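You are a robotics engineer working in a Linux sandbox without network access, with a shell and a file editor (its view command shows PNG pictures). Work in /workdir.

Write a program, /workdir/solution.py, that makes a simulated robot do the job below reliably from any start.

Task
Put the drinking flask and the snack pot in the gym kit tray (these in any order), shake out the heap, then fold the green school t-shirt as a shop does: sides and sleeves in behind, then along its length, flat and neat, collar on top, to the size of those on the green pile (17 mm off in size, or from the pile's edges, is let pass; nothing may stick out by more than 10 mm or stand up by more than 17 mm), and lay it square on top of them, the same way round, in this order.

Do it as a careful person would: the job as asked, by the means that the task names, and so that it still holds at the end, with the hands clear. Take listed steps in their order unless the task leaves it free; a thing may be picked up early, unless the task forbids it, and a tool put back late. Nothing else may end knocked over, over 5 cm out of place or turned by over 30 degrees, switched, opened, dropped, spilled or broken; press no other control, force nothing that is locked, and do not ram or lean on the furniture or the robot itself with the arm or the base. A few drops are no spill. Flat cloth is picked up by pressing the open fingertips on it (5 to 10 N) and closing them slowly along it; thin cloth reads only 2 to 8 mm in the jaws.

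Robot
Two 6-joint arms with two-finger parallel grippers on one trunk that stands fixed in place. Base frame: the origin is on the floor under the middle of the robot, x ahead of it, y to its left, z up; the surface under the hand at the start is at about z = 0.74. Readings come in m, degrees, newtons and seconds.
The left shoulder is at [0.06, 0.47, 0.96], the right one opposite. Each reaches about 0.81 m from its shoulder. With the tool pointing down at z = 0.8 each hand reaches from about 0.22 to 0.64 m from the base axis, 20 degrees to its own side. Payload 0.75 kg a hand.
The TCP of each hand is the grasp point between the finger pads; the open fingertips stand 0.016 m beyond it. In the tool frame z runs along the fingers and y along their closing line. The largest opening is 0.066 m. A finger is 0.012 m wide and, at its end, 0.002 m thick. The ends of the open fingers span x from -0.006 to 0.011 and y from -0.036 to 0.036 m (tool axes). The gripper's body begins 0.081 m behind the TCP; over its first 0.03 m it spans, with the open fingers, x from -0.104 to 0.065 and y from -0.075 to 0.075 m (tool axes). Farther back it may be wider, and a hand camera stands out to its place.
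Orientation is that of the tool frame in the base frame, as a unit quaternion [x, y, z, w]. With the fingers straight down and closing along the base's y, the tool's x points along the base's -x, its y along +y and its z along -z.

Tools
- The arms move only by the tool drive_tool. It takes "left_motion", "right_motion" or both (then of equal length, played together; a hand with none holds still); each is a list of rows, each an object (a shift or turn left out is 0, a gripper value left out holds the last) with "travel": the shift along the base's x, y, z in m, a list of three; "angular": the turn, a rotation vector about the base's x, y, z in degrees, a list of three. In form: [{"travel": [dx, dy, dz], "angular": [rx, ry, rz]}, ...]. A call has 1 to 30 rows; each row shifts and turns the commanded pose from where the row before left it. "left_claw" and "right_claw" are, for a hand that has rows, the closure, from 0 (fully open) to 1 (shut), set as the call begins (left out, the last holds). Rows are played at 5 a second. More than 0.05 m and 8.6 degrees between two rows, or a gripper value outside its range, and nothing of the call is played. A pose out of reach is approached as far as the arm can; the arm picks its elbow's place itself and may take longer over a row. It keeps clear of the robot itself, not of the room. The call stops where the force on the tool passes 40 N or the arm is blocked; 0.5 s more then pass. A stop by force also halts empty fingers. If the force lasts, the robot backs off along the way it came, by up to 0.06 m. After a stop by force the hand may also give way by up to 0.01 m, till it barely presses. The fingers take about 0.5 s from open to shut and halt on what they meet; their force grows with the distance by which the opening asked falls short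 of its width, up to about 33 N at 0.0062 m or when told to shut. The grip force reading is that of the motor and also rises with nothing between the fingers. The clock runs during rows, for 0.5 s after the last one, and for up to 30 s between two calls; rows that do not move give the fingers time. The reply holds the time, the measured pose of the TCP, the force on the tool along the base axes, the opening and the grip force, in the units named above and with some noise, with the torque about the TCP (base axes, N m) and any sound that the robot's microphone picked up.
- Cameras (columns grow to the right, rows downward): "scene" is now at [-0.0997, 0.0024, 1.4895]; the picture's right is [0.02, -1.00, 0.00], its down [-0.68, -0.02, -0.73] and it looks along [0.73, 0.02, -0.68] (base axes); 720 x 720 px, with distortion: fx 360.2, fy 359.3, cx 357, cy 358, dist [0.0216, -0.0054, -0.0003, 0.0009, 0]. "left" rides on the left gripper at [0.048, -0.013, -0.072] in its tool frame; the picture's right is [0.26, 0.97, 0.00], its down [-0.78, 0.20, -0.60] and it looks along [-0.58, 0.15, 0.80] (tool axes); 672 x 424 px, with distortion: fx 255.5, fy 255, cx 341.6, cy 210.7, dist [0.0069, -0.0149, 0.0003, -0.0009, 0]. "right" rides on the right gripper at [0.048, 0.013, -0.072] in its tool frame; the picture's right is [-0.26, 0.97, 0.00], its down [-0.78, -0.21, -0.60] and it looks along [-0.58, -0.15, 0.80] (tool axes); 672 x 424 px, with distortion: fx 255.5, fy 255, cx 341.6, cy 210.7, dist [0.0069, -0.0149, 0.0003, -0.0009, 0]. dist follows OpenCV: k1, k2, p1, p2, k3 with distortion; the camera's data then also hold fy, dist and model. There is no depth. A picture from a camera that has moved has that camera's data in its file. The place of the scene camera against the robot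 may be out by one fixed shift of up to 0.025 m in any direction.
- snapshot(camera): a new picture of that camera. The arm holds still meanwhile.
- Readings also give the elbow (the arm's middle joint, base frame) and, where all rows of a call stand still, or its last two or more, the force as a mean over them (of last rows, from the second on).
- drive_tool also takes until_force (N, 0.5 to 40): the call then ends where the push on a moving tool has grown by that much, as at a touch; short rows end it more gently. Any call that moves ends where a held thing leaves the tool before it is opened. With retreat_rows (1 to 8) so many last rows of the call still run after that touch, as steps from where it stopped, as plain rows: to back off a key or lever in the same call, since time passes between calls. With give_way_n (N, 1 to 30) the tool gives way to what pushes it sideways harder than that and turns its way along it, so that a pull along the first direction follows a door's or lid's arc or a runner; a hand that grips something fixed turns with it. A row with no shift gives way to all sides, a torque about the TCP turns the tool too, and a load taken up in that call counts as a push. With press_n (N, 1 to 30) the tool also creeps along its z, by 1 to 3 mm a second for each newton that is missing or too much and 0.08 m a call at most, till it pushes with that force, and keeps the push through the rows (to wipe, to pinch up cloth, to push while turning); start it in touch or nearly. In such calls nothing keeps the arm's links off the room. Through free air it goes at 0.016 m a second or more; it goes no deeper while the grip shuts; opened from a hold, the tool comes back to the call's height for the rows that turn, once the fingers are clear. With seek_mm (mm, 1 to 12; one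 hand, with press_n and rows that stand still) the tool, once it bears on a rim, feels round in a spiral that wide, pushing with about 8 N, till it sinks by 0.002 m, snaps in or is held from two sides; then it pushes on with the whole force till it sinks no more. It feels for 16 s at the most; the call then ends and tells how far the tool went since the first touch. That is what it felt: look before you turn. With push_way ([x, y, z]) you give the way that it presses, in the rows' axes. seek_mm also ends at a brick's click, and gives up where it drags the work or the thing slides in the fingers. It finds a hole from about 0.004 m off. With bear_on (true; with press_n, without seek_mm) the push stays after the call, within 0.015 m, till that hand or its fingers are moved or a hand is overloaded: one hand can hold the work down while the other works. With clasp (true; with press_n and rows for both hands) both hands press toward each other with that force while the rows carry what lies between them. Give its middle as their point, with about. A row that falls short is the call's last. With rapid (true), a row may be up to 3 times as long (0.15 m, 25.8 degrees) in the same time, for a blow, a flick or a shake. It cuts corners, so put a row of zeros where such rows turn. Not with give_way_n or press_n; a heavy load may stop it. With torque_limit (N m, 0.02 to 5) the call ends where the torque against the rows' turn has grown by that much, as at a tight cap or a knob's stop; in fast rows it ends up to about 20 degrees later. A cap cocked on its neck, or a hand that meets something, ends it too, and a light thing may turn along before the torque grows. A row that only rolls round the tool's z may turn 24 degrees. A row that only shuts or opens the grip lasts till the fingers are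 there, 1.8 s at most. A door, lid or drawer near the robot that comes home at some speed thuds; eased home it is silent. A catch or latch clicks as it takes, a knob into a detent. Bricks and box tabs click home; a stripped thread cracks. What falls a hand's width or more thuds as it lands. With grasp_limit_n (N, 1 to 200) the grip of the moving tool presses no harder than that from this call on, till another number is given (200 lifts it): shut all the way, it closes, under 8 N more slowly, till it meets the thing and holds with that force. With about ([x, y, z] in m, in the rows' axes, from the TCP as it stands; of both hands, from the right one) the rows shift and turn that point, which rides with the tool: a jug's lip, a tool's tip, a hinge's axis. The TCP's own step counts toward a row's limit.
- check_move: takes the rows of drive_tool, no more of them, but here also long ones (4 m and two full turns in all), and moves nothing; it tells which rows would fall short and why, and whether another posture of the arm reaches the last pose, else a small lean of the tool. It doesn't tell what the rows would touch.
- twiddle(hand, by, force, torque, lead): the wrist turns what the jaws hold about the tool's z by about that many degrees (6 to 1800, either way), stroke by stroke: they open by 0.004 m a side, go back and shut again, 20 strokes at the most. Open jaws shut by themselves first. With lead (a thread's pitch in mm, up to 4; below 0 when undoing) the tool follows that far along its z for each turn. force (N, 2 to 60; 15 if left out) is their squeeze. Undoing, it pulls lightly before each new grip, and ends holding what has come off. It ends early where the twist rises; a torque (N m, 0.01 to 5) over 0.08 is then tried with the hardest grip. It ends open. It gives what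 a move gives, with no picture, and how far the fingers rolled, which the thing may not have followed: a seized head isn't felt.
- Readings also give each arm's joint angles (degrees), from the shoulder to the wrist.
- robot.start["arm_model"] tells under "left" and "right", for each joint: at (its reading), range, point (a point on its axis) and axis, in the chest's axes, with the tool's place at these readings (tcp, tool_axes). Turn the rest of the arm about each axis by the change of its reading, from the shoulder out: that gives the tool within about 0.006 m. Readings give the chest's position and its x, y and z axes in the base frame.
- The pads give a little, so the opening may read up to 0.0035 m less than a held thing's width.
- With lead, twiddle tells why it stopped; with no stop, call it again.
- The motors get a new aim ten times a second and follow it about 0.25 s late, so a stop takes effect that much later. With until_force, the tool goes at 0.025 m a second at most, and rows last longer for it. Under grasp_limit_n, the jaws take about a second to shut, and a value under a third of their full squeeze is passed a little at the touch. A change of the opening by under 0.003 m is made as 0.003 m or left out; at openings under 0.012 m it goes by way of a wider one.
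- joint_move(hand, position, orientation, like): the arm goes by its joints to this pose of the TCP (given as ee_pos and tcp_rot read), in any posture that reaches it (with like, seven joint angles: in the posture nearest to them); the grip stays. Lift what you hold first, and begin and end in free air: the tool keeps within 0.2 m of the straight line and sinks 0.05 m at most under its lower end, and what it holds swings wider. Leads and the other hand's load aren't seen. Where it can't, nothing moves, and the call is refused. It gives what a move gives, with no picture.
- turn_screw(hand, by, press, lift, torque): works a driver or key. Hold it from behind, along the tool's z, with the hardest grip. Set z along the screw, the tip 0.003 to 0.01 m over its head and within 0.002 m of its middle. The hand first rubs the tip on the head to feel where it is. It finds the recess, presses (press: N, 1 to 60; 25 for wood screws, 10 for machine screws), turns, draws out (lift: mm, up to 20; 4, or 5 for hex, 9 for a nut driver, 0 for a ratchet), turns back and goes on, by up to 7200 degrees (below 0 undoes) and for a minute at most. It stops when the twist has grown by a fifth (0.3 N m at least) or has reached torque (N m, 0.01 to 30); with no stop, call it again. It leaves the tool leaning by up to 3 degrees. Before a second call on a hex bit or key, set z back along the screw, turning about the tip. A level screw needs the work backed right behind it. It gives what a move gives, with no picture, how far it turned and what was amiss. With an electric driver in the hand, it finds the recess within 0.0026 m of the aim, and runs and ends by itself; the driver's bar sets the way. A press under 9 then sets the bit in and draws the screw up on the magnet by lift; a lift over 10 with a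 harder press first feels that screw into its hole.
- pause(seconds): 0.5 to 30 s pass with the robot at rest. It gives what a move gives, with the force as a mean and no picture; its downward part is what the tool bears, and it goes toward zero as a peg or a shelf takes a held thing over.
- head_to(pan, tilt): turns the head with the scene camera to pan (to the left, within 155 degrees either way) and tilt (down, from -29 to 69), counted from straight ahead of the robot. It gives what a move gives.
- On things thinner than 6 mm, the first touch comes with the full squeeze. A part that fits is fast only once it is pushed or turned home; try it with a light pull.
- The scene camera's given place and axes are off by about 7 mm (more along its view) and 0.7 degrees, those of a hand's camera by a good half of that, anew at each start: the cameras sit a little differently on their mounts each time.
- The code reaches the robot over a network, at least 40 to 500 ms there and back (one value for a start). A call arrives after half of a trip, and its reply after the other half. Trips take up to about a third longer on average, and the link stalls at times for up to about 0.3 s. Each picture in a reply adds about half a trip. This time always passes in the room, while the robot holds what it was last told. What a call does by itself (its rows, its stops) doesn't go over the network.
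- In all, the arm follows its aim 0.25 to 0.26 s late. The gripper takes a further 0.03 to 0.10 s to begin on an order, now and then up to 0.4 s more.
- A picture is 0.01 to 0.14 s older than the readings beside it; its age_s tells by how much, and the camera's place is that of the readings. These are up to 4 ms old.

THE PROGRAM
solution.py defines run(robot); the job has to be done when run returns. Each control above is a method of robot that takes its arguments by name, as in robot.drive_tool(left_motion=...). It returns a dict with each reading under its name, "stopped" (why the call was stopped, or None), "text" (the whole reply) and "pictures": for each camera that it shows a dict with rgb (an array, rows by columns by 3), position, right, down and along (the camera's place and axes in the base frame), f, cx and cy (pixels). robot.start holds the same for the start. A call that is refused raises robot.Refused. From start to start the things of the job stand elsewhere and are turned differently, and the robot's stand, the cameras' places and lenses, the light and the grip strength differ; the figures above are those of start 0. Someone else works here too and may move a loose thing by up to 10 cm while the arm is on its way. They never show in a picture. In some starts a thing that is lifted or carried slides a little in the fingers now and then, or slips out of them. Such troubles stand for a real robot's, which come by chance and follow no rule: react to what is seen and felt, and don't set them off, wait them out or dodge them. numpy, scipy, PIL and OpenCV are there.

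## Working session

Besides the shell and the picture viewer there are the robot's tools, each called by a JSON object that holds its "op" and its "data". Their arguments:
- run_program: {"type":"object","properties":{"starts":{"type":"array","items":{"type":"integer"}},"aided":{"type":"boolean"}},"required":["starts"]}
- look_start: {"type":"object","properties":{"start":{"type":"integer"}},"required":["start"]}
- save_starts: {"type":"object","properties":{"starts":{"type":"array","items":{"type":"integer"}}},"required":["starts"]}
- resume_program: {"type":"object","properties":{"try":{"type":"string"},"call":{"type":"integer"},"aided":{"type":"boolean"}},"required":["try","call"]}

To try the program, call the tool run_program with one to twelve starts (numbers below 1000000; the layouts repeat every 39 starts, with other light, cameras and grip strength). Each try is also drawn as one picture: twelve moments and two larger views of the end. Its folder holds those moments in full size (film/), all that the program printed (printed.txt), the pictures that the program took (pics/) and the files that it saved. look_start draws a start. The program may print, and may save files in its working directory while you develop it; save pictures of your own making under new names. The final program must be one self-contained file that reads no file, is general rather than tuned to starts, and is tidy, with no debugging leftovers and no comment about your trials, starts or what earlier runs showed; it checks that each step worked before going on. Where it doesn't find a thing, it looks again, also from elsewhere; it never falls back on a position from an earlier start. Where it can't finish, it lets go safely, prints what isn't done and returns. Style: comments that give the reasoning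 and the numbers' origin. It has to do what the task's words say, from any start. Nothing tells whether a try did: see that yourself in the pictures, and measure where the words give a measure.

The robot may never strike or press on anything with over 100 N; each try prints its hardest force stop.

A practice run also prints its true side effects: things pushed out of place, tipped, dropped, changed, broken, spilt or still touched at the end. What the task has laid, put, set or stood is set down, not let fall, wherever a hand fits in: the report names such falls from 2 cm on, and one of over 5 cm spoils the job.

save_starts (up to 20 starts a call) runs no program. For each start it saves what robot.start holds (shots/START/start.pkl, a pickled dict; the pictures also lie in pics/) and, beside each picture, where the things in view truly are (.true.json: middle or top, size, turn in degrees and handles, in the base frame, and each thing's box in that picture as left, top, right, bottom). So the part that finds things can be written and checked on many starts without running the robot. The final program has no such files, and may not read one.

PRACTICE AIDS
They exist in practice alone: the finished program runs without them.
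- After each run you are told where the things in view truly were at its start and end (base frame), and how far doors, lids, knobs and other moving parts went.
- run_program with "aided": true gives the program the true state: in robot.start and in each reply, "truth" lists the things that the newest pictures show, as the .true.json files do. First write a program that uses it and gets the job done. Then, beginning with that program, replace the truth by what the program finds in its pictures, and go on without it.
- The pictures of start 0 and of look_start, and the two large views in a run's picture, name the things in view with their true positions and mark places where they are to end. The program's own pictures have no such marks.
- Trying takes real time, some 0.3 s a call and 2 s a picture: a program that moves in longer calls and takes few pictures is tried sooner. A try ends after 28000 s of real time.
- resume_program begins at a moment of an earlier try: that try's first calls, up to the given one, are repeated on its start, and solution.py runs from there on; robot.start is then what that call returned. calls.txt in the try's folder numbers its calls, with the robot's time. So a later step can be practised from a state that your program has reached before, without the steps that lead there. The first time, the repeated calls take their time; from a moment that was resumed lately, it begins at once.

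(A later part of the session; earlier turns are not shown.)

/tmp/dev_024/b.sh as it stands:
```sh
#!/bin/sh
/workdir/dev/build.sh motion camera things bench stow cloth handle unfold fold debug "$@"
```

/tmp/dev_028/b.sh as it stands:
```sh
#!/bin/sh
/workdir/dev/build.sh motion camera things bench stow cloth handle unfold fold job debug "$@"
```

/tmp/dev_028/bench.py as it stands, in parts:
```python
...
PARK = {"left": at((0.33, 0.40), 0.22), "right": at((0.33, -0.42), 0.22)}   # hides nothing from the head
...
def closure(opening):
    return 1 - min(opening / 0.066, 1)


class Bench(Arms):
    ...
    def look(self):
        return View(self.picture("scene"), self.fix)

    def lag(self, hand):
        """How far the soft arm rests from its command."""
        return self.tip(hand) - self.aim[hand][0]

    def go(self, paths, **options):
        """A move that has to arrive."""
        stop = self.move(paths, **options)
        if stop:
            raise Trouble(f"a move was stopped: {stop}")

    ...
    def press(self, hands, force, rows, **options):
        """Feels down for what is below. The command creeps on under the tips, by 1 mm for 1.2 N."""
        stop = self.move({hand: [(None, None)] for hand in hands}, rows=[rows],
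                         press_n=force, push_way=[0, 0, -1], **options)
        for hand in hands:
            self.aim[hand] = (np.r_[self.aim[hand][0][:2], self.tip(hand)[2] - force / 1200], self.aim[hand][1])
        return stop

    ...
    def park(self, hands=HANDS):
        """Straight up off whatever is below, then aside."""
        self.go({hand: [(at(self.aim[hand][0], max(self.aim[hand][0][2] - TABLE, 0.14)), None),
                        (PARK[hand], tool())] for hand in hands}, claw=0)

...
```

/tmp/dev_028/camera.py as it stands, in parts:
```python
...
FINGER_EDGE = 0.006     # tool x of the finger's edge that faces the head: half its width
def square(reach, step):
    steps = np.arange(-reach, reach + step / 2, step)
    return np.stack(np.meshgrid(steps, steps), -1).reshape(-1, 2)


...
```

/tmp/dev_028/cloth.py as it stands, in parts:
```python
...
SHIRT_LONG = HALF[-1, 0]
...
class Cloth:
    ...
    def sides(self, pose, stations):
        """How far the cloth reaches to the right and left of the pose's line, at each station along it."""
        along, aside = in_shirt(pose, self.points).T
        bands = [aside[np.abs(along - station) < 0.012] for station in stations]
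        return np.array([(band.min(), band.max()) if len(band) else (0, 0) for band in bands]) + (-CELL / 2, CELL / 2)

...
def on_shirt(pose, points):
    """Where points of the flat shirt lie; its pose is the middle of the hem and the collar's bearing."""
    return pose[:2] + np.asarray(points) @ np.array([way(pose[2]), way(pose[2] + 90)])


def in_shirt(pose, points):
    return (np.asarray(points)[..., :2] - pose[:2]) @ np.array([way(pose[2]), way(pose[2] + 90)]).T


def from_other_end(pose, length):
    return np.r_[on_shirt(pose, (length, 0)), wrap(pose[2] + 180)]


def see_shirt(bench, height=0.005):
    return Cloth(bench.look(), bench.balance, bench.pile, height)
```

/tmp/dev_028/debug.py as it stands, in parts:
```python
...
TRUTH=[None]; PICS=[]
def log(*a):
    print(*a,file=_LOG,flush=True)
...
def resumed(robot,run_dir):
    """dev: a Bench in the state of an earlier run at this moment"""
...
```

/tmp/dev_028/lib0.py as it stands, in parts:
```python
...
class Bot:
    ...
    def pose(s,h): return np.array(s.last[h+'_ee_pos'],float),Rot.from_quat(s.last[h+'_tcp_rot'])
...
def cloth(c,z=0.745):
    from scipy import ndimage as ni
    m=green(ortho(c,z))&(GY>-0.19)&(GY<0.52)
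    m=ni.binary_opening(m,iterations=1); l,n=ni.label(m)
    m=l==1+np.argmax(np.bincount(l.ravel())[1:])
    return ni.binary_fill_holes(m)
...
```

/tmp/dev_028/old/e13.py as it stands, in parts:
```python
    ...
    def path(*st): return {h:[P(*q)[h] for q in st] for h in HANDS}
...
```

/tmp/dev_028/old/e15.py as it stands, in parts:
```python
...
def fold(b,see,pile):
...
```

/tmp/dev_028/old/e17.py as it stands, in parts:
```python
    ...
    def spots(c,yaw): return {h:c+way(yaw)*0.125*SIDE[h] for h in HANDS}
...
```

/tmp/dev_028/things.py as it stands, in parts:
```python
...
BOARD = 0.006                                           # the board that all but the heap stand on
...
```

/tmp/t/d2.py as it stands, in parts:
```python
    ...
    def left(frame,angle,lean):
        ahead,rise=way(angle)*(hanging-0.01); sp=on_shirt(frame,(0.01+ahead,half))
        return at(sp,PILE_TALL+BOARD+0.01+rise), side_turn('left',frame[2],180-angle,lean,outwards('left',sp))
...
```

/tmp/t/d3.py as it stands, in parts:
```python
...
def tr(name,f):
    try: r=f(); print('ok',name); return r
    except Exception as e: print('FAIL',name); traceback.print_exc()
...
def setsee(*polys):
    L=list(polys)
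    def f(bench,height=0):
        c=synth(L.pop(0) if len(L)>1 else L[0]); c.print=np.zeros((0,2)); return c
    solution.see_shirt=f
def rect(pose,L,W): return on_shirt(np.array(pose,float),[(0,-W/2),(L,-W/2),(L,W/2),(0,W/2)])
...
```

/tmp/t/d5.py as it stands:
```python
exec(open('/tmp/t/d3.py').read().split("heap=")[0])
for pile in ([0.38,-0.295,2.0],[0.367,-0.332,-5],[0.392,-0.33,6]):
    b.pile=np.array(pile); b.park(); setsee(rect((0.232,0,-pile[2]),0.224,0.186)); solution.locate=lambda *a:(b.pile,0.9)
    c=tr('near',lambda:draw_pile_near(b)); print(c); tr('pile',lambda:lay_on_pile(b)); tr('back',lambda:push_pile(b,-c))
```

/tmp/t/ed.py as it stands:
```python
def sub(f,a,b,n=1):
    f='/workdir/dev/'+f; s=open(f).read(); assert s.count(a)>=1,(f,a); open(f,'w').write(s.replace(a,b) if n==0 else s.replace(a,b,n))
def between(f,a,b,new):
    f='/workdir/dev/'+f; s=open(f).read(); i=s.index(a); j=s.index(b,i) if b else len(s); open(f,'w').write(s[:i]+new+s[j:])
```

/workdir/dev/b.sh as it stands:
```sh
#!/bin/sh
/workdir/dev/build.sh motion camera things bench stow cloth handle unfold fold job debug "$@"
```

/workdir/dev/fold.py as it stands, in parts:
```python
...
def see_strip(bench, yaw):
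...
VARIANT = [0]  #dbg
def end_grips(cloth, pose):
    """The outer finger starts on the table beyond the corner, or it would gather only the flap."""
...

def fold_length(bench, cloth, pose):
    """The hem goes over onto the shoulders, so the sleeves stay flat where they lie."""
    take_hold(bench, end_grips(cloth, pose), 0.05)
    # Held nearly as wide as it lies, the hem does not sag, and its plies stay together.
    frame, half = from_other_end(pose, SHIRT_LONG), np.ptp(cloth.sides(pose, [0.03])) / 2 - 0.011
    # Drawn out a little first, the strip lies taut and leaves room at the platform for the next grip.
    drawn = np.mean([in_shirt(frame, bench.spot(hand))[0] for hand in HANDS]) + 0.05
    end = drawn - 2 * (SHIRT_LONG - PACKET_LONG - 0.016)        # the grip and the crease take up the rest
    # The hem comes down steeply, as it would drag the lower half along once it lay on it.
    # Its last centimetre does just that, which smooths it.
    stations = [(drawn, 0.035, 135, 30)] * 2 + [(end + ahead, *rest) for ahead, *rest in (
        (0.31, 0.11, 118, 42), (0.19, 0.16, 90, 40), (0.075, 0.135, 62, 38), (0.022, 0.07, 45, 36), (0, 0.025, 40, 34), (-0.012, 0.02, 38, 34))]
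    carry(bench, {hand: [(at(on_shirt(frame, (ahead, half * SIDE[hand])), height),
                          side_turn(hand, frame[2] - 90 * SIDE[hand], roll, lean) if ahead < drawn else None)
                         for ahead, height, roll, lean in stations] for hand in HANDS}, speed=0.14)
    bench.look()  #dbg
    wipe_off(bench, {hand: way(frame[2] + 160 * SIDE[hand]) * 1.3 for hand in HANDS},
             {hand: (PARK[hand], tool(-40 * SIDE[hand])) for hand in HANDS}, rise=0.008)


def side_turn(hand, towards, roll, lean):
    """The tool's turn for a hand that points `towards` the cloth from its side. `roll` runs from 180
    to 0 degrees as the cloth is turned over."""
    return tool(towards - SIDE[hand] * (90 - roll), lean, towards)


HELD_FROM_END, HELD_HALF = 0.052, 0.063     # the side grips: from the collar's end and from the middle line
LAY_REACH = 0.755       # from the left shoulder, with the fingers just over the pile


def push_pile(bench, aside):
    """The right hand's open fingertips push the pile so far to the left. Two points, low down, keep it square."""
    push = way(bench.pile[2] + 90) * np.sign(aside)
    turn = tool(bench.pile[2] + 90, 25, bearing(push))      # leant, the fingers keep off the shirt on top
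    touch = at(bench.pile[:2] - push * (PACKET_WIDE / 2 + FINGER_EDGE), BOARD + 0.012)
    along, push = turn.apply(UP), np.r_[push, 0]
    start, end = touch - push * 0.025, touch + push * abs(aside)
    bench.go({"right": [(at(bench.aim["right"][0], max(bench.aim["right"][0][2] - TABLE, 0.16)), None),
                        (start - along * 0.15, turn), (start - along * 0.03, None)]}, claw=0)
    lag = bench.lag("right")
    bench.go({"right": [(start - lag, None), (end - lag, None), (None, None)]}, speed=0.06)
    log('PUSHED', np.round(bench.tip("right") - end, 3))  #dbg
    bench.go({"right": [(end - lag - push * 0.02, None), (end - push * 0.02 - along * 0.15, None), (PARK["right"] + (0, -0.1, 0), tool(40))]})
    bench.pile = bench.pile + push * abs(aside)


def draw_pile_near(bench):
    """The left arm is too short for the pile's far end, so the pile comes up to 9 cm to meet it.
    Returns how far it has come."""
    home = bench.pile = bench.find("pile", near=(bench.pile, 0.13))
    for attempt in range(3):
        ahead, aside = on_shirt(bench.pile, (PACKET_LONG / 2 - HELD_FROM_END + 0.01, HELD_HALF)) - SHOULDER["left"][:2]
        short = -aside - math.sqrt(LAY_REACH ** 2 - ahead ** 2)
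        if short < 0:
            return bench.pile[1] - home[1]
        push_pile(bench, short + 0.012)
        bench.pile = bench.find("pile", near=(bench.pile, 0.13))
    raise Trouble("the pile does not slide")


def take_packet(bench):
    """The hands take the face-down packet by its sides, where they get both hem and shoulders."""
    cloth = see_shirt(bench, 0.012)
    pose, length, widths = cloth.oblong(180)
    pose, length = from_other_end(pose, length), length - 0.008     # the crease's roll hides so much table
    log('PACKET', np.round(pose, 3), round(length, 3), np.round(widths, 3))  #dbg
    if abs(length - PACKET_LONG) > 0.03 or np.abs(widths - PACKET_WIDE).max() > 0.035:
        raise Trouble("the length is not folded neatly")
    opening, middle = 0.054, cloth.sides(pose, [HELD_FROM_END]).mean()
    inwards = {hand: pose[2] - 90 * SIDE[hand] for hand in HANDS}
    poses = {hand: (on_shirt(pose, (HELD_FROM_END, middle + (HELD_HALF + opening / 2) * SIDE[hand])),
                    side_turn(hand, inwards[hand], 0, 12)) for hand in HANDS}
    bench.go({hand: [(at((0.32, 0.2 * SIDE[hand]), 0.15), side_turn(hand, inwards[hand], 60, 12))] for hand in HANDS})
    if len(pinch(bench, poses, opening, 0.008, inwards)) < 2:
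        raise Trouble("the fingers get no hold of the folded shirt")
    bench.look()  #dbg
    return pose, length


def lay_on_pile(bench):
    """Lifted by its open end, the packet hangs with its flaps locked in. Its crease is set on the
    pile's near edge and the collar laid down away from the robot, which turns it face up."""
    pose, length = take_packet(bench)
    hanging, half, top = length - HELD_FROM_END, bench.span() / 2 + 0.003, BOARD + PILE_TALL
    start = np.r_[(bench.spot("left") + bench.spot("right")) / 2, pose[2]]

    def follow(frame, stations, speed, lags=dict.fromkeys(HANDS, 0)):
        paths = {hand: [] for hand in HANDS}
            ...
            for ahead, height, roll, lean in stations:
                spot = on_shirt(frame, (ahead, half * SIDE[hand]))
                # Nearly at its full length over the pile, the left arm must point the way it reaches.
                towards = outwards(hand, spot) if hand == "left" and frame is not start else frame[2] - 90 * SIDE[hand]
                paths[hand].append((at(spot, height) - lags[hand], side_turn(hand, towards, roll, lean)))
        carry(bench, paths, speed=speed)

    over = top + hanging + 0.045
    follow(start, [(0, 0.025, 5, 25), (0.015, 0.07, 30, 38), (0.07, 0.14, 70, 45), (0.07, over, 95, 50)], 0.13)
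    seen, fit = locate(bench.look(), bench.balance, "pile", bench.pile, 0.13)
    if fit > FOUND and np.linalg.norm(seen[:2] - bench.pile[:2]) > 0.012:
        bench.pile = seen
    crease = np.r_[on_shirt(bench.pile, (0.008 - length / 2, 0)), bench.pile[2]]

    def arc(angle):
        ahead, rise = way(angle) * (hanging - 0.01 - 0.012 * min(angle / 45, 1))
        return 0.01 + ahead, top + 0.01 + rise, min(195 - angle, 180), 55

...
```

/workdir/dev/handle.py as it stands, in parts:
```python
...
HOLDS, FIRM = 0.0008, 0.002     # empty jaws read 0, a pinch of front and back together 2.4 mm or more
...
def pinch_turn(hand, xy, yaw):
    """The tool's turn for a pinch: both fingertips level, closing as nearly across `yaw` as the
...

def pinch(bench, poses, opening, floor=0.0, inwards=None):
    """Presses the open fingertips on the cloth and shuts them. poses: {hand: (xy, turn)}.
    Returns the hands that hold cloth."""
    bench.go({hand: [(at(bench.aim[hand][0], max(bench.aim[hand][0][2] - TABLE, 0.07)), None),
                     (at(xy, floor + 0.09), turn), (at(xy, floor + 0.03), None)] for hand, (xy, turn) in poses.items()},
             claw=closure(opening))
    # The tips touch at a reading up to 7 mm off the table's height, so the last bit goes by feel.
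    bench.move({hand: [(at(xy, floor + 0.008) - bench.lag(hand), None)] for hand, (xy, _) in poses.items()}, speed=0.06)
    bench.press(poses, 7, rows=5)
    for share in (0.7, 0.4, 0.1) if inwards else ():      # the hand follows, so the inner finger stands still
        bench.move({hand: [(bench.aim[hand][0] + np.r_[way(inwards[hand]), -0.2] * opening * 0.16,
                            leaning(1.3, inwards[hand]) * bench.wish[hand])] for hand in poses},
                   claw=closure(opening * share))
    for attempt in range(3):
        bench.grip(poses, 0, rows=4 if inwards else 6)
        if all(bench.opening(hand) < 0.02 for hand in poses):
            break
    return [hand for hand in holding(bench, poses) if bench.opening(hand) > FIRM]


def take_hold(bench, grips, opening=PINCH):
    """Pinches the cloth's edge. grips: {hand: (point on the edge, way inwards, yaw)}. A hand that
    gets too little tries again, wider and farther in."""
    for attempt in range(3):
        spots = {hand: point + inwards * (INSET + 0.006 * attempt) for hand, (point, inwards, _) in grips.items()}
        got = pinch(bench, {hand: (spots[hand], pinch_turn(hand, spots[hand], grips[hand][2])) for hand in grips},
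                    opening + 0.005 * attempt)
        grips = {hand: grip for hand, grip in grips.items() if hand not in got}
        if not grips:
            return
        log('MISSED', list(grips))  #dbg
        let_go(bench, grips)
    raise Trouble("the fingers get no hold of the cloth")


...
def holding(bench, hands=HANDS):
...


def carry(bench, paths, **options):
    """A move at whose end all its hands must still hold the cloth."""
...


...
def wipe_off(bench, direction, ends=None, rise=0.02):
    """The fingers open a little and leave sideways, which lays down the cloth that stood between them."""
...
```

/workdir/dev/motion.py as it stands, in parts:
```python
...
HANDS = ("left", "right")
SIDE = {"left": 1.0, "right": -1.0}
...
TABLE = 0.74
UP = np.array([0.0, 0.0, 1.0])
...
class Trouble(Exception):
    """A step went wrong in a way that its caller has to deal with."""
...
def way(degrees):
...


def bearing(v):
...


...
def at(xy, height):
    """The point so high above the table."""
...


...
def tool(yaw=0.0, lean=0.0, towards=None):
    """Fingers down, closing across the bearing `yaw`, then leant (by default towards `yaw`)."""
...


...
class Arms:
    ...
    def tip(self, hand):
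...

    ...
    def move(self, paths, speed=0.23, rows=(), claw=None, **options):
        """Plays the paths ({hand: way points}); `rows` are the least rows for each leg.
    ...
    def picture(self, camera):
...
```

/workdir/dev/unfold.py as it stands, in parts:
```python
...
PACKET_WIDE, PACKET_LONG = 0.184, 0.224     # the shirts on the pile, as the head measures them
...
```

```bash
cd /workdir/dev; cat > /tmp/t/e38.py <<'E'
exec(open('/tmp/t/ed.py').read())
F='/workdir/dev/fold.py'; H='/workdir/dev/handle.py'
between(F,'def fold_length(','def side_turn(','''def fold_length(bench, cloth, pose):
    """The hem goes over onto the shoulders, so the sleeves stay flat where they lie."""
    take_hold(bench, end_grips(cloth, pose), 0.05)
    # Held nearly as wide as it lies, the hem does not sag, and its plies stay together.
    frame, half = from_other_end(pose, SHIRT_LONG), np.ptp(cloth.sides(pose, [0.03])) / 2 - 0.013
    # Drawn out a little first, the strip lies taut and leaves room at the platform for the next grip.
    drawn = np.mean([in_shirt(frame, bench.spot(hand))[0] for hand in HANDS]) + 0.05
    carry(bench, {hand: [(at(on_shirt(frame, (drawn, half * SIDE[hand])), 0.035), None)] for hand in HANDS}, speed=0.1)
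    # The collar may have moved aside by a centimetre, and the hem has to follow it.
    aside = see_shirt(bench, 0.008).sides(frame, [0.09, 0.12]).mean()
    log('ASIDE', round(aside, 3), 'half', round(half, 3))  #dbg
    end = drawn - 2 * (SHIRT_LONG - PACKET_LONG - 0.016)        # the grip and the crease take up the rest
    # The hem comes down steeply, as it would drag the lower half along once it lay on it.
    # Its last centimetre does just that, which smooths it.
    stations = ((0.31, 0.11, 118, 42), (0.19, 0.16, 90, 40), (0.075, 0.135, 62, 38), (0.022, 0.07, 45, 36),
                (0, 0.025, 40, 34), (-0.012, 0.02, 38, 34))
    carry(bench, {hand: [(at(on_shirt(frame, (end + ahead, aside + half * SIDE[hand])), height),
                          side_turn(hand, frame[2] - 90 * SIDE[hand], roll, lean))
                         for ahead, height, roll, lean in stations] for hand in HANDS}, speed=0.14)
    wipe_off(bench, {hand: way(frame[2] + 160 * SIDE[hand]) * 1.3 for hand in HANDS},
             {hand: (PARK[hand], tool(-40 * SIDE[hand])) for hand in HANDS}, rise=0.008)


''')
between(F,'def push_pile(','def draw_pile_near(','''def push_pile(bench, aside):
    """The right hand's open fingertips push the pile so far to the left. Two points keep it square.
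    They have to pass over the board and under the upper shirt, so they feel for the ground first."""
    push = way(bench.pile[2] + 90) * np.sign(aside)
    turn = tool(bench.pile[2] + 90, 25, bearing(push))      # leant, the fingers keep off the shirts on top
    start = bench.pile[:2] - push * (PACKET_WIDE / 2 + FINGER_EDGE + 0.025)
    end, back = start + push * (abs(aside) + 0.025), -turn.apply(UP)
    bench.go({"right": [(at(bench.aim["right"][0], max(bench.aim["right"][0][2] - TABLE, 0.16)), None),
                        (at(start, 0.02) + back * 0.14, turn), (at(start, 0.02), None)]}, claw=0)
    bench.press(["right"], 3, rows=8)
    height = bench.tip("right")[2] - TABLE + 0.016 - (BOARD if start[1] < BOARD_LEFT else 0)
    log('GROUND', np.round(bench.tip("right"), 3), round(height, 3))  #dbg
    bench.go({"right": [(at(start, height + 0.02), None), (at(start, height), None), (at(end, height), None), (None, None)]}, speed=0.06)
    log('PUSHED', np.round(bench.tip("right") - at(end, height), 3))  #dbg
    off = at(end - push * 0.02, height)
    bench.go({"right": [(off, None), (off + back * 0.15, None), (PARK["right"] + (0, -0.1, 0), tool(40))]})
    bench.pile = bench.pile + np.r_[push, 0] * abs(aside)


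''')
sub(F,'LAY_REACH = 0.755 ','BOARD_LEFT = -0.165\nLAY_REACH = 0.755 ')
between(F,'    opening, middle = 0.054,','def lay_on_pile(','''    sides = dict(zip(HANDS, cloth.sides(pose, [HELD_FROM_END])[0, ::-1]))
    opening, deep, drawn = [(0.048, 0.040, 0.004), (0.054, 0.050, 0.025)][VARIANT[0]]
    steps = [(opening * share, deep - drawn * (1 - share)) for share in (1, 0.72, 0.45, 0.15, 0)]

    def grip(hand, gap, inner):
        """The outer finger on the table, the inner one on the squeezed packet, so far from its edge."""
        lean = math.degrees(math.asin(0.011 / max(gap, 0.027)))
        spot = on_shirt(pose, (HELD_FROM_END, sides[hand] + (gap / 2 * way(lean)[0] - inner) * SIDE[hand]))
        return at(spot, 0.011 - gap / 2 * way(lean)[1]), side_turn(hand, pose[2] - 90 * SIDE[hand], 0, lean)

    bench.go({hand: [(at((0.32, 0.2 * SIDE[hand]), 0.15), side_turn(hand, pose[2] - 90 * SIDE[hand], 60, 12))] for hand in HANDS})
    press_on(bench, {hand: grip(hand, *steps[0]) for hand in HANDS}, opening, 0.008, 4)
    shifts = {hand: bench.aim[hand][0] - grip(hand, *steps[0])[0] for hand in HANDS}
    for gap, inner in steps[1:]:
        bench.picture("right")  #dbg
        bench.move({hand: [(grip(hand, gap, inner)[0] + shifts[hand], grip(hand, gap, inner)[1])] for hand in HANDS}, claw=closure(gap))
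    if len(shut(bench, HANDS)) < 2:
        raise Trouble("the fingers get no hold of the folded shirt")
    bench.look(); bench.picture("right")  #dbg
    return pose, length


''')
between(H,'def pinch(bench','def take_hold(','''def press_on(bench, poses, opening, floor=0.0, force=7):
    """Presses the open fingertips on the cloth. poses: {hand: (xy, turn)}."""
    bench.go({hand: [(at(bench.aim[hand][0], max(bench.aim[hand][0][2] - TABLE, 0.07)), None),
                     (at(xy, floor + 0.09), turn), (at(xy, floor + 0.03), None)] for hand, (xy, turn) in poses.items()},
             claw=closure(opening))
    # The tips touch at a reading up to 7 mm off the table's height, so the last bit goes by feel.
    bench.move({hand: [(at(xy, floor + 0.008) - bench.lag(hand), None)] for hand, (xy, _) in poses.items()}, speed=0.06)
    bench.press(poses, force, rows=5)


def shut(bench, hands, rows=3):
    """Returns the hands that then hold cloth."""
    for attempt in range(3):
        bench.grip(hands, 0, rows)
        if all(bench.opening(hand) < 0.02 for hand in hands):
            break
    return [hand for hand in holding(bench, hands) if bench.opening(hand) > FIRM]


''')
sub(H,'''        got = pinch(bench, {hand: (spots[hand], pinch_turn(hand, spots[hand], grips[hand][2])) for hand in grips},
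                    opening + 0.005 * attempt)
''','''        press_on(bench, {hand: (spots[hand], pinch_turn(hand, spots[hand], grips[hand][2])) for hand in grips},
                 opening + 0.005 * attempt)
        got = shut(bench, grips, rows=6)
''')
sub(F,'HELD_FROM_END, HELD_HALF = 0.052, 0.063','HELD_FROM_END, HELD_HALF = 0.056, 0.06')
sub(F,'(0.07, over, 95, 50)], 0.13)','(0.07, over, 95, 50)], 0.13)\n    bench.picture("left")  #dbg')
E
python3 /tmp/t/e38.py; cat /tmp/t/ed.py; cat > e1.py <<'E'

def pile_truth(tag):
    for t in TRUTH[0] or []:
        if t['name']=='green school t-shirt': log(tag,'shirt',t['centre'],t['corners'],t['top_z'])
    log(tag,'pile',[(t['centre'],t['yaw']) for t in TRUTH[0] or [] if t['name']=='folded green t-shirt'])

@guarded
def run(robot):
    VARIANT[0]=int(os.path.basename(os.getcwd())[:3])%2; log('VARIANT',VARIANT,time.ctime())
    b=resumed(robot,'028_start46')
    fold_length(b,*see_strip(b,180))
    come=draw_pile_near(b); pile_truth('NEAR')
    lay_on_pile(b); pile_truth('LAID')
    if VARIANT[0]==0:
        b.park(['left']); push_pile(b,-come); b.look(); pile_truth('END')
E
./b.sh e1; cd /workdir; python3 /tmp/t/d5.py 2>&1 | tail -20; cat /tmp/t/d3.py | head -40
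```

```text
def sub(f,a,b,n=1):
    f='/workdir/dev/'+f; s=open(f).read(); assert s.count(a)>=1,(f,a); open(f,'w').write(s.replace(a,b) if n==0 else s.replace(a,b,n))
def between(f,a,b,new):
    f='/workdir/dev/'+f; s=open(f).read(); i=s.index(a); j=s.index(b,i) if b else len(s); open(f,'w').write(s[:i]+new+s[j:])
ok near
0.0637385327134157
ok pile
ok back
ok near
0.10583768410820388
ok pile
ok back
ok near
0.09807874427034985
ok pile
ok back
exec(open('/tmp/t/dry.py').read())
import traceback
def tr(name,f):
    try: r=f(); print('ok',name); return r
    except Exception as e: print('FAIL',name); traceback.print_exc()
FULL=np.vstack([HALF,(0.40,0),HALF[::-1]*(1,-1)])
def setsee(*polys):
    L=list(polys)
    def f(bench,height=0):
        c=synth(L.pop(0) if len(L)>1 else L[0]); c.print=np.zeros((0,2)); return c
    solution.see_shirt=f
def rect(pose,L,W): return on_shirt(np.array(pose,float),[(0,-W/2),(L,-W/2),(L,W/2),(0,W/2)])
b.pile=np.array([0.38,-0.295,2.0])
heap=np.array([0.45,0.14])+np.array([way(a)*(0.1+0.03*(a%90==0)) for a in range(0,360,15)])
strip=np.array([(0.31,0.39),(0.40,0.2),(0.40,-0.05),(0.36,-0.09),(0.30,0.1)])
for pair in ([(0.31,0.24),(0.012,-0.142)],[(0.012,0.142),(0.31,-0.24)],[(0.31,0.24),(0.31,-0.24)]):
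    b.park(); setsee(heap,strip); tr('ends',lambda:take_both_ends(b)); tr('lay',lambda:lay_by_ends(b))
    L,R=b.spot('left'),b.spot('right'); pair=np.array(pair); yaw=bearing(L-R)-bearing(pair[0]-pair[1]); pose=np.r_[(L+R)/2-turned(pair.mean(0),yaw),yaw]
    P=on_shirt(pose,resampled(FULL,0.004)); u=unit(L-R); d=beside(P,R,u); n=np.array([u[1],-u[0]])
    P=P+np.outer(-np.abs(d)-d,n); m=np.zeros(PLAN.shape[:2],np.uint8)
    for sel in (d>=0,d<0):
        k=np.flatnonzero(sel&~np.roll(sel,1))[0]; Q=np.roll(P,-k,0)[np.roll(sel,-k)]; cv2.fillPoly(m,[np.round(to_plan(Q))[:,::-1].astype(np.int32)],1)
    o=max(cv2.findContours(m,cv2.RETR_EXTERNAL,cv2.CHAIN_APPROX_NONE)[0],key=len); c=synth(from_plan(o[:,0,::-1]))
    ch=tr('better',lambda:better_grip(b,c)); print(ch)
    if ch: let_go(b,[ch[0]]); tr('take',lambda:take_hold(b,{ch[0]:ch[2]})); tr('side',lambda:lay_by_side(b,ch[0],False,False)); tr('aside',lambda:lay_aside(b))
for hands in (('right','left'),('left','right')):
  for free in (NEAR,FAR):
    for x0 in (0.30,0.5):
        b.park(); take_hold(b,{'right':(np.array([x0,-0.09]),way(90),90),'left':(np.array([x0,0.31]),way(-90),-90)})
        tr('side',lambda:lay_by_side(b,hands[1],True,free==FAR))
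    side=free*SIDE[hands[1]]; hem=b.spot(hands[0]); yaw=bearing(b.spot(hands[1])-hem); pose=np.r_[hem+turned((-0.015,0.1*side),yaw),yaw]
    tr('wipe',lambda:wipe_off(b,np.array([free,0.])))
    Q=FULL.copy(); Q[:,1]=np.maximum(Q[:,1]*side,-0.093)*side; c=synth(on_shirt(pose,Q))
    tr('second %s %s %s'%(hands,free,np.round(pose,3)),lambda:second_side(b,hands,c,pose,side,0.093))
    setsee(rect(pose,0.42,0.186)); tr('turn',lambda:turn_strip(b,hands[1]))
for hands in (('right','left'),('left','right')):
  for pose in ((0.63,0,180),(0.635,0.01,184),(0.62,-0.01,176)):
    b.park(); s=SIDE[hands[1]]; setsee(rect((0.40,0.1-0.2*s,90*s),0.42,0.184),rect(pose,0.42,0.184)); r=tr('turn2',lambda:turn_strip(b,hands[1]))
    if r: tr('fold_length',lambda:fold_length(b,*r))
    setsee(rect((0.27,0,0),0.224,0.186)); solution.locate=lambda *a:(b.pile,0.9); tr('pile',lambda:lay_on_pile(b))Traceback (most recent call last):
  File "/tmp/t/e38.py", line 3, in <module>
    between(F,'def fold_length(','def side_turn(','''def fold_length(bench, cloth, pose):
    ~~~~~~~^^^^^^^^^^^^^^^^^^^^^^^^^^^^^^^^^^^^^^^^^^^^^^^^^^^^^^^^^^^^^^^^^^^^^^^^^^^^^^
        """The hem goes over onto the shoulders, so the sleeves stay flat where they lie."""
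        ^^^^^^^^^^^^^^^^^^^^^^^^^^^^^^^^^^^^^^^^^^^^^^^^^^^^^^^^^^^^^^^^^^^^^^^^^^^^^^^^^^^^
    ...<20 lines>...
    
    
    ''')
    ^^^^
  File "<string>", line 4, in between
FileNotFoundError: [Errno 2] No such file or directory: '/workdir/dev//workdir/dev/fold.py'
```

```bash
cd /workdir/dev; sed -i "s#F='/workdir/dev/fold.py'; H='/workdir/dev/handle.py'#F='fold.py'; H='handle.py'#" /tmp/t/e38.py; python3 /tmp/t/e38.py; ./b.sh e1; cd /workdir; cat > /tmp/t/d5.py <<'E'
exec(open('/tmp/t/d3.py').read().split("heap=")[0])
b.park(); setsee(rect((0.63,0,180),0.42,0.184)); tr('len',lambda:fold_length(b,*see_strip(b,180)))
for pile in ([0.38,-0.295,2.0],[0.367,-0.332,-5],[0.392,-0.33,6]):
    b.pile=np.array(pile); b.park(); setsee(rect((0.232,0,-pile[2]),0.224,0.186)); solution.locate=lambda *a:(b.pile,0.9)
    c=tr('near',lambda:draw_pile_near(b)); print(c); tr('pile',lambda:lay_on_pile(b)); tr('back',lambda:push_pile(b,-c))
E
python3 /tmp/t/d5.py 2>&1 | tail -20; sed -n 1,45p /tmp/t/dry.log | cut -c1-170
```

```text
ok len
ok near
0.06456151429541812
ok pile
ok back
ok near
0.10600282277126205
ok pile
ok back
ok near
0.09923847575206432
ok pile
ok back
  pic ?
  pic ?
[   0|  2.6] park         L [0.33 0.4  0.96] e=[0 0 0] l=0 F=[0 0 1] w=66.0 R [ 0.33 -0.42  0.96] e=[0 0 0] l=0 F=[0 0 0] w=66.0 
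[   0|  3.8] park         L [0.33 0.4  0.96] e=[0 0 0] l=0 F=[0 0 1] w=66.0 R [ 0.33 -0.42  0.96] e=[0 0 0] l=0 F=[0 0 0] w=66.0 
STRIP [  0.631   0.    180.   ] 0.421 [0.186 0.186 0.186 0.186 0.186 0.186 0.186]
[   0|  7.4] press_on     L [0.621 0.083 0.77 ] e=[0 0 0] l=28 F=[0 0 1] w=50.0 R [ 0.621 -0.083  0.77 ] e=[0 0 0] l=28 F=[0 0 0] w=50.0 
[   0|  8.6] press_on     L [0.621 0.083 0.748] e=[0 0 0] l=28 F=[0 0 1] w=50.0 R [ 0.621 -0.083  0.748] e=[0 0 0] l=28 F=[0 0 0] w=50.0 
[   0| 10.4] press        L [0.621 0.083 0.748] e=[0 0 0] l=28 F=[0 0 1] w=50.0 R [ 0.621 -0.083  0.748] e=[0 0 0] l=28 F=[0 0 0] w=50.0 
[   0| 12.4] grip         L [0.621 0.083 0.748] e=[0 0 6] l=28 F=[0 0 1] w=3.0 R [ 0.621 -0.083  0.748] e=[0 0 6] l=28 F=[0 0 0] w=3.0 
[   0| 13.8] fold_length  L [0.671 0.08  0.781] e=[0 0 6] l=40 F=[0 0 1] w=3.0 R [ 0.671 -0.08   0.781] e=[0 0 6] l=40 F=[0 0 0] w=3.0 
ASIDE -0.0 half 0.08
[   0| 18.6] fold_length  L [0.299 0.08  0.766] e=[0 0 6] l=34 F=[0 0 1] w=3.0 R [ 0.299 -0.08   0.766] e=[0 0 6] l=34 F=[0 0 0] w=3.0 
[   0| 20.0] grip         L [0.299 0.08  0.765] e=[0 0 6] l=34 F=[0 0 1] w=16.0 R [ 0.299 -0.08   0.765] e=[0 0 6] l=34 F=[0 0 0] w=16.0 
[   0| 24.0] wipe_off     L [0.33  0.4   0.966] e=[0 0 6] l=0 F=[0 0 1] w=16.0 R [ 0.33  -0.42   0.966] e=[0 0 6] l=0 F=[0 0 0] w=16.0 
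[   0| 26.0] park         L [0.33  0.4   0.966] e=[0 0 6] l=0 F=[0 0 1] w=66.0 R [ 0.33  -0.42   0.966] e=[0 0 6] l=0 F=[0 0 0] w=66.0 
  pic ?
[   0| 30.2] push_pile    R [ 0.384 -0.418  0.766] e=[0 0 6] l=25 F=[0 0 0] w=66.0 
[   0| 32.6] press        R [ 0.384 -0.418  0.766] e=[0 0 6] l=25 F=[0 0 0] w=66.0 
GROUND [ 0.384 -0.418  0.766] 0.036
[   0| 36.2] push_pile    R [ 0.381 -0.328  0.778] e=[0 0 2] l=25 F=[0 0 0] w=66.0 
PUSHED [0.    0.    0.002]
[   0| 39.4] push_pile    R [ 0.33  -0.52   0.962] e=[0 0 2] l=0 F=[0 0 0] w=66.0 
  pic ?
PACKET [ 0.231  0.    -1.822] 0.219 [0.19  0.189 0.188 0.188 0.189 0.187 0.188]
[   0| 43.2] take_packet  L [0.32  0.2   0.896] e=[0 0 6] l=12 F=[0 0 1] w=66.0 R [ 0.32  -0.2    0.892] e=[0 0 2] l=12 F=[0 0 0] w=66.0 
[   0| 46.2] press_on     L [0.289 0.075 0.784] e=[0 0 6] l=13 F=[0 0 1] w=48.0 R [ 0.284 -0.079  0.78 ] e=[0 0 2] l=13 F=[0 0 0] w=48.0 
[   0| 47.6] press_on     L [0.289 0.075 0.756] e=[0 0 6] l=13 F=[0 0 1] w=48.0 R [ 0.284 -0.079  0.756] e=[0 0 2] l=13 F=[0 0 0] w=48.0 
[   0| 49.4] press        L [0.289 0.075 0.756] e=[0 0 6] l=13 F=[0 0 1] w=48.0 R [ 0.284 -0.079  0.756] e=[0 0 2] l=13 F=[0 0 0] w=48.0 
  pic ?
[   0| 50.4] take_packet  L [0.289 0.069 0.756] e=[0 0 3] l=19 F=[0 0 1] w=34.6 R [ 0.285 -0.073  0.756] e=[0 0 3] l=19 F=[0 0 0] w=34.6 
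  pic ?
[   0| 51.4] take_packet  L [0.289 0.063 0.757] e=[0 0 3] l=24 F=[0 0 1] w=21.6 R [ 0.285 -0.067  0.757] e=[0 0 3] l=24 F=[0 0 0] w=21.6 
  pic ?
[   0| 52.4] take_packet  L [0.289 0.058 0.76 ] e=[0 0 3] l=24 F=[0 0 1] w=7.2 R [ 0.285 -0.062  0.76 ] e=[0 0 3] l=24 F=[0 0 0] w=7.2 
  pic ?
[   0| 53.4] take_packet  L [0.289 0.055 0.762] e=[0 0 3] l=24 F=[0 0 1] w=3.0 R [ 0.285 -0.059  0.762] e=[0 0 3] l=24 F=[0 0 0] w=3.0 
[   0| 54.8] grip         L [0.289 0.055 0.76 ] e=[0 0 3] l=24 F=[0 0 1] w=3.0 R [ 0.285 -0.059  0.76 ] e=[0 0 3] l=24 F=[0 0 0] w=3.0 
  pic ?
  pic ?
[   0| 58.6] lay_on_pile  L [0.359 0.056 0.999] e=[0 0 3] l=50 F=[0 0 1] w=3.0 R [ 0.355 -0.065  0.999] e=[0 0 3] l=50 F=[0 0 0] w=3.0 
  pic ?
  pic ?
END pile [ 0.378 -0.23   2.   ] half 0.06
[   0| 64.2] lay_on_pile  L [ 0.42  -0.169  0.856] e=[0 0 3] l=55 F=[0 0 1] w=3.0 R [ 0.425 -0.289  0.856] e=[0 0 3] l=55 F=[0 0 0] w=3.0 
[   0| 65.8] lay_on_pile  L [ 0.435 -0.168  0.814] e=[0 0 3] l=53 F=[0 0 1] w=3.0 R [ 0.439 -0.289  0.814] e=[0 0 3] l=55 F=[0 0 0] w=3.0 
```

```bash
cd /workdir/dev; python3 - <<'E'
exec(open('/tmp/t/ed.py').read())
sub('fold.py','(at(start, 0.02) + back * 0.14, turn), (at(start, 0.02), None)]}, claw=0)\n    bench.press(["right"], 3, rows=8)','(at(start, 0.015) + back * 0.14, turn), (at(start, 0.015), None)]}, claw=0)\n    bench.press(["right"], 3, rows=10)')
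E
./b.sh e1
```

```text
(no output)
```

{"op": "resume_program", "data": {"try": "028_start46", "call": 101, "aided": true}}

```text
start 46: the program ran to its end; ended at 258 s after 49 calls; force stops 0; side effects: none; picture: runs/038_start46/film.png
truly, at the start (base frame, m): drinking flask middle [0.66, -0.222, 0.797], turned -91.0 degrees; gym tray top [0.615, -0.348, 0.75], turned -91.0 degrees; snack pot middle [0.572, -0.22, 0.762], turned -91.0 degrees; green school t-shirt middle [0.46, 0.163, 0.774], its own corners (two of the hem, then the upper outer ends) [[0.467, 0.207, 0.741], [0.487, 0.157, 0.742], [0.469, 0.047, 0.741], [0.402, 0.203, 0.741]], the middle of its top edge [0.459, 0.133, 0.796], 18% lying open; folded green t-shirt middle [0.378, -0.295, 0.777], turned -90.0 degrees; folded green t-shirt middle [0.388, -0.293, 0.756], turned -93.0 degrees; pile board middle [0.478, -0.293, 0.743], turned -91.0 degrees; gym kit tray middle [0.615, -0.348, 0.761], turned -91.0 degrees
truly, at the end (base frame, m): drinking flask middle [0.649, -0.321, 0.801], turned -91.0 degrees; gym tray top [0.614, -0.348, 0.75], turned -91.0 degrees; snack pot middle [0.596, -0.353, 0.766], turned -88.0 degrees; green school t-shirt middle [0.356, -0.287, 0.803], its own corners (two of the hem, then the upper outer ends) [[0.459, -0.225, 0.791], [0.464, -0.345, 0.795], [0.359, -0.25, 0.799], [0.349, -0.325, 0.793]], the middle of its top edge [0.446, -0.287, 0.815], 26% lying open; folded green t-shirt middle [0.376, -0.297, 0.777], turned -86.0 degrees; folded green t-shirt middle [0.389, -0.294, 0.756], turned -89.0 degrees; pile board middle [0.478, -0.293, 0.743], turned -91.0 degrees; gym kit tray middle [0.614, -0.348, 0.761],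 turned -91.0 degrees
```

{"op": "resume_program", "data": {"try": "028_start46", "call": 101, "aided": true}}

```text
start 46: the program ran to its end; ended at 243 s after 43 calls; force stops 0; side effects: gym pile was pushed out of place; picture: runs/039_start46/film.png
truly, at the start (base frame, m): drinking flask middle [0.66, -0.222, 0.797], turned -91.0 degrees; gym tray top [0.615, -0.348, 0.75], turned -91.0 degrees; snack pot middle [0.572, -0.22, 0.762], turned -91.0 degrees; green school t-shirt middle [0.46, 0.163, 0.774], its own corners (two of the hem, then the upper outer ends) [[0.467, 0.207, 0.741], [0.487, 0.157, 0.742], [0.469, 0.047, 0.741], [0.402, 0.203, 0.741]], the middle of its top edge [0.459, 0.133, 0.796], 18% lying open; folded green t-shirt middle [0.378, -0.295, 0.777], turned -90.0 degrees; folded green t-shirt middle [0.388, -0.293, 0.756], turned -93.0 degrees; pile board middle [0.478, -0.293, 0.743], turned -91.0 degrees; gym kit tray middle [0.615, -0.348, 0.761], turned -91.0 degrees
truly, at the end (base frame, m): drinking flask middle [0.649, -0.321, 0.801], turned -91.0 degrees; gym tray top [0.614, -0.348, 0.75], turned -91.0 degrees; snack pot middle [0.596, -0.353, 0.766], turned -88.0 degrees; green school t-shirt middle [0.35, -0.231, 0.804], its own corners (two of the hem, then the upper outer ends) [[0.447, -0.158, 0.795], [0.461, -0.274, 0.8], [0.349, -0.201, 0.796], [0.317, -0.248, 0.796]], the middle of its top edge [0.441, -0.233, 0.799], 27% lying open; folded green t-shirt middle [0.371, -0.239, 0.777], turned -87.0 degrees; folded green t-shirt middle [0.383, -0.239, 0.756], turned -90.0 degrees; pile board middle [0.478, -0.293, 0.743], turned -91.0 degrees; gym kit tray middle [0.614, -0.348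, 0.761], turned -91.0 degrees
```

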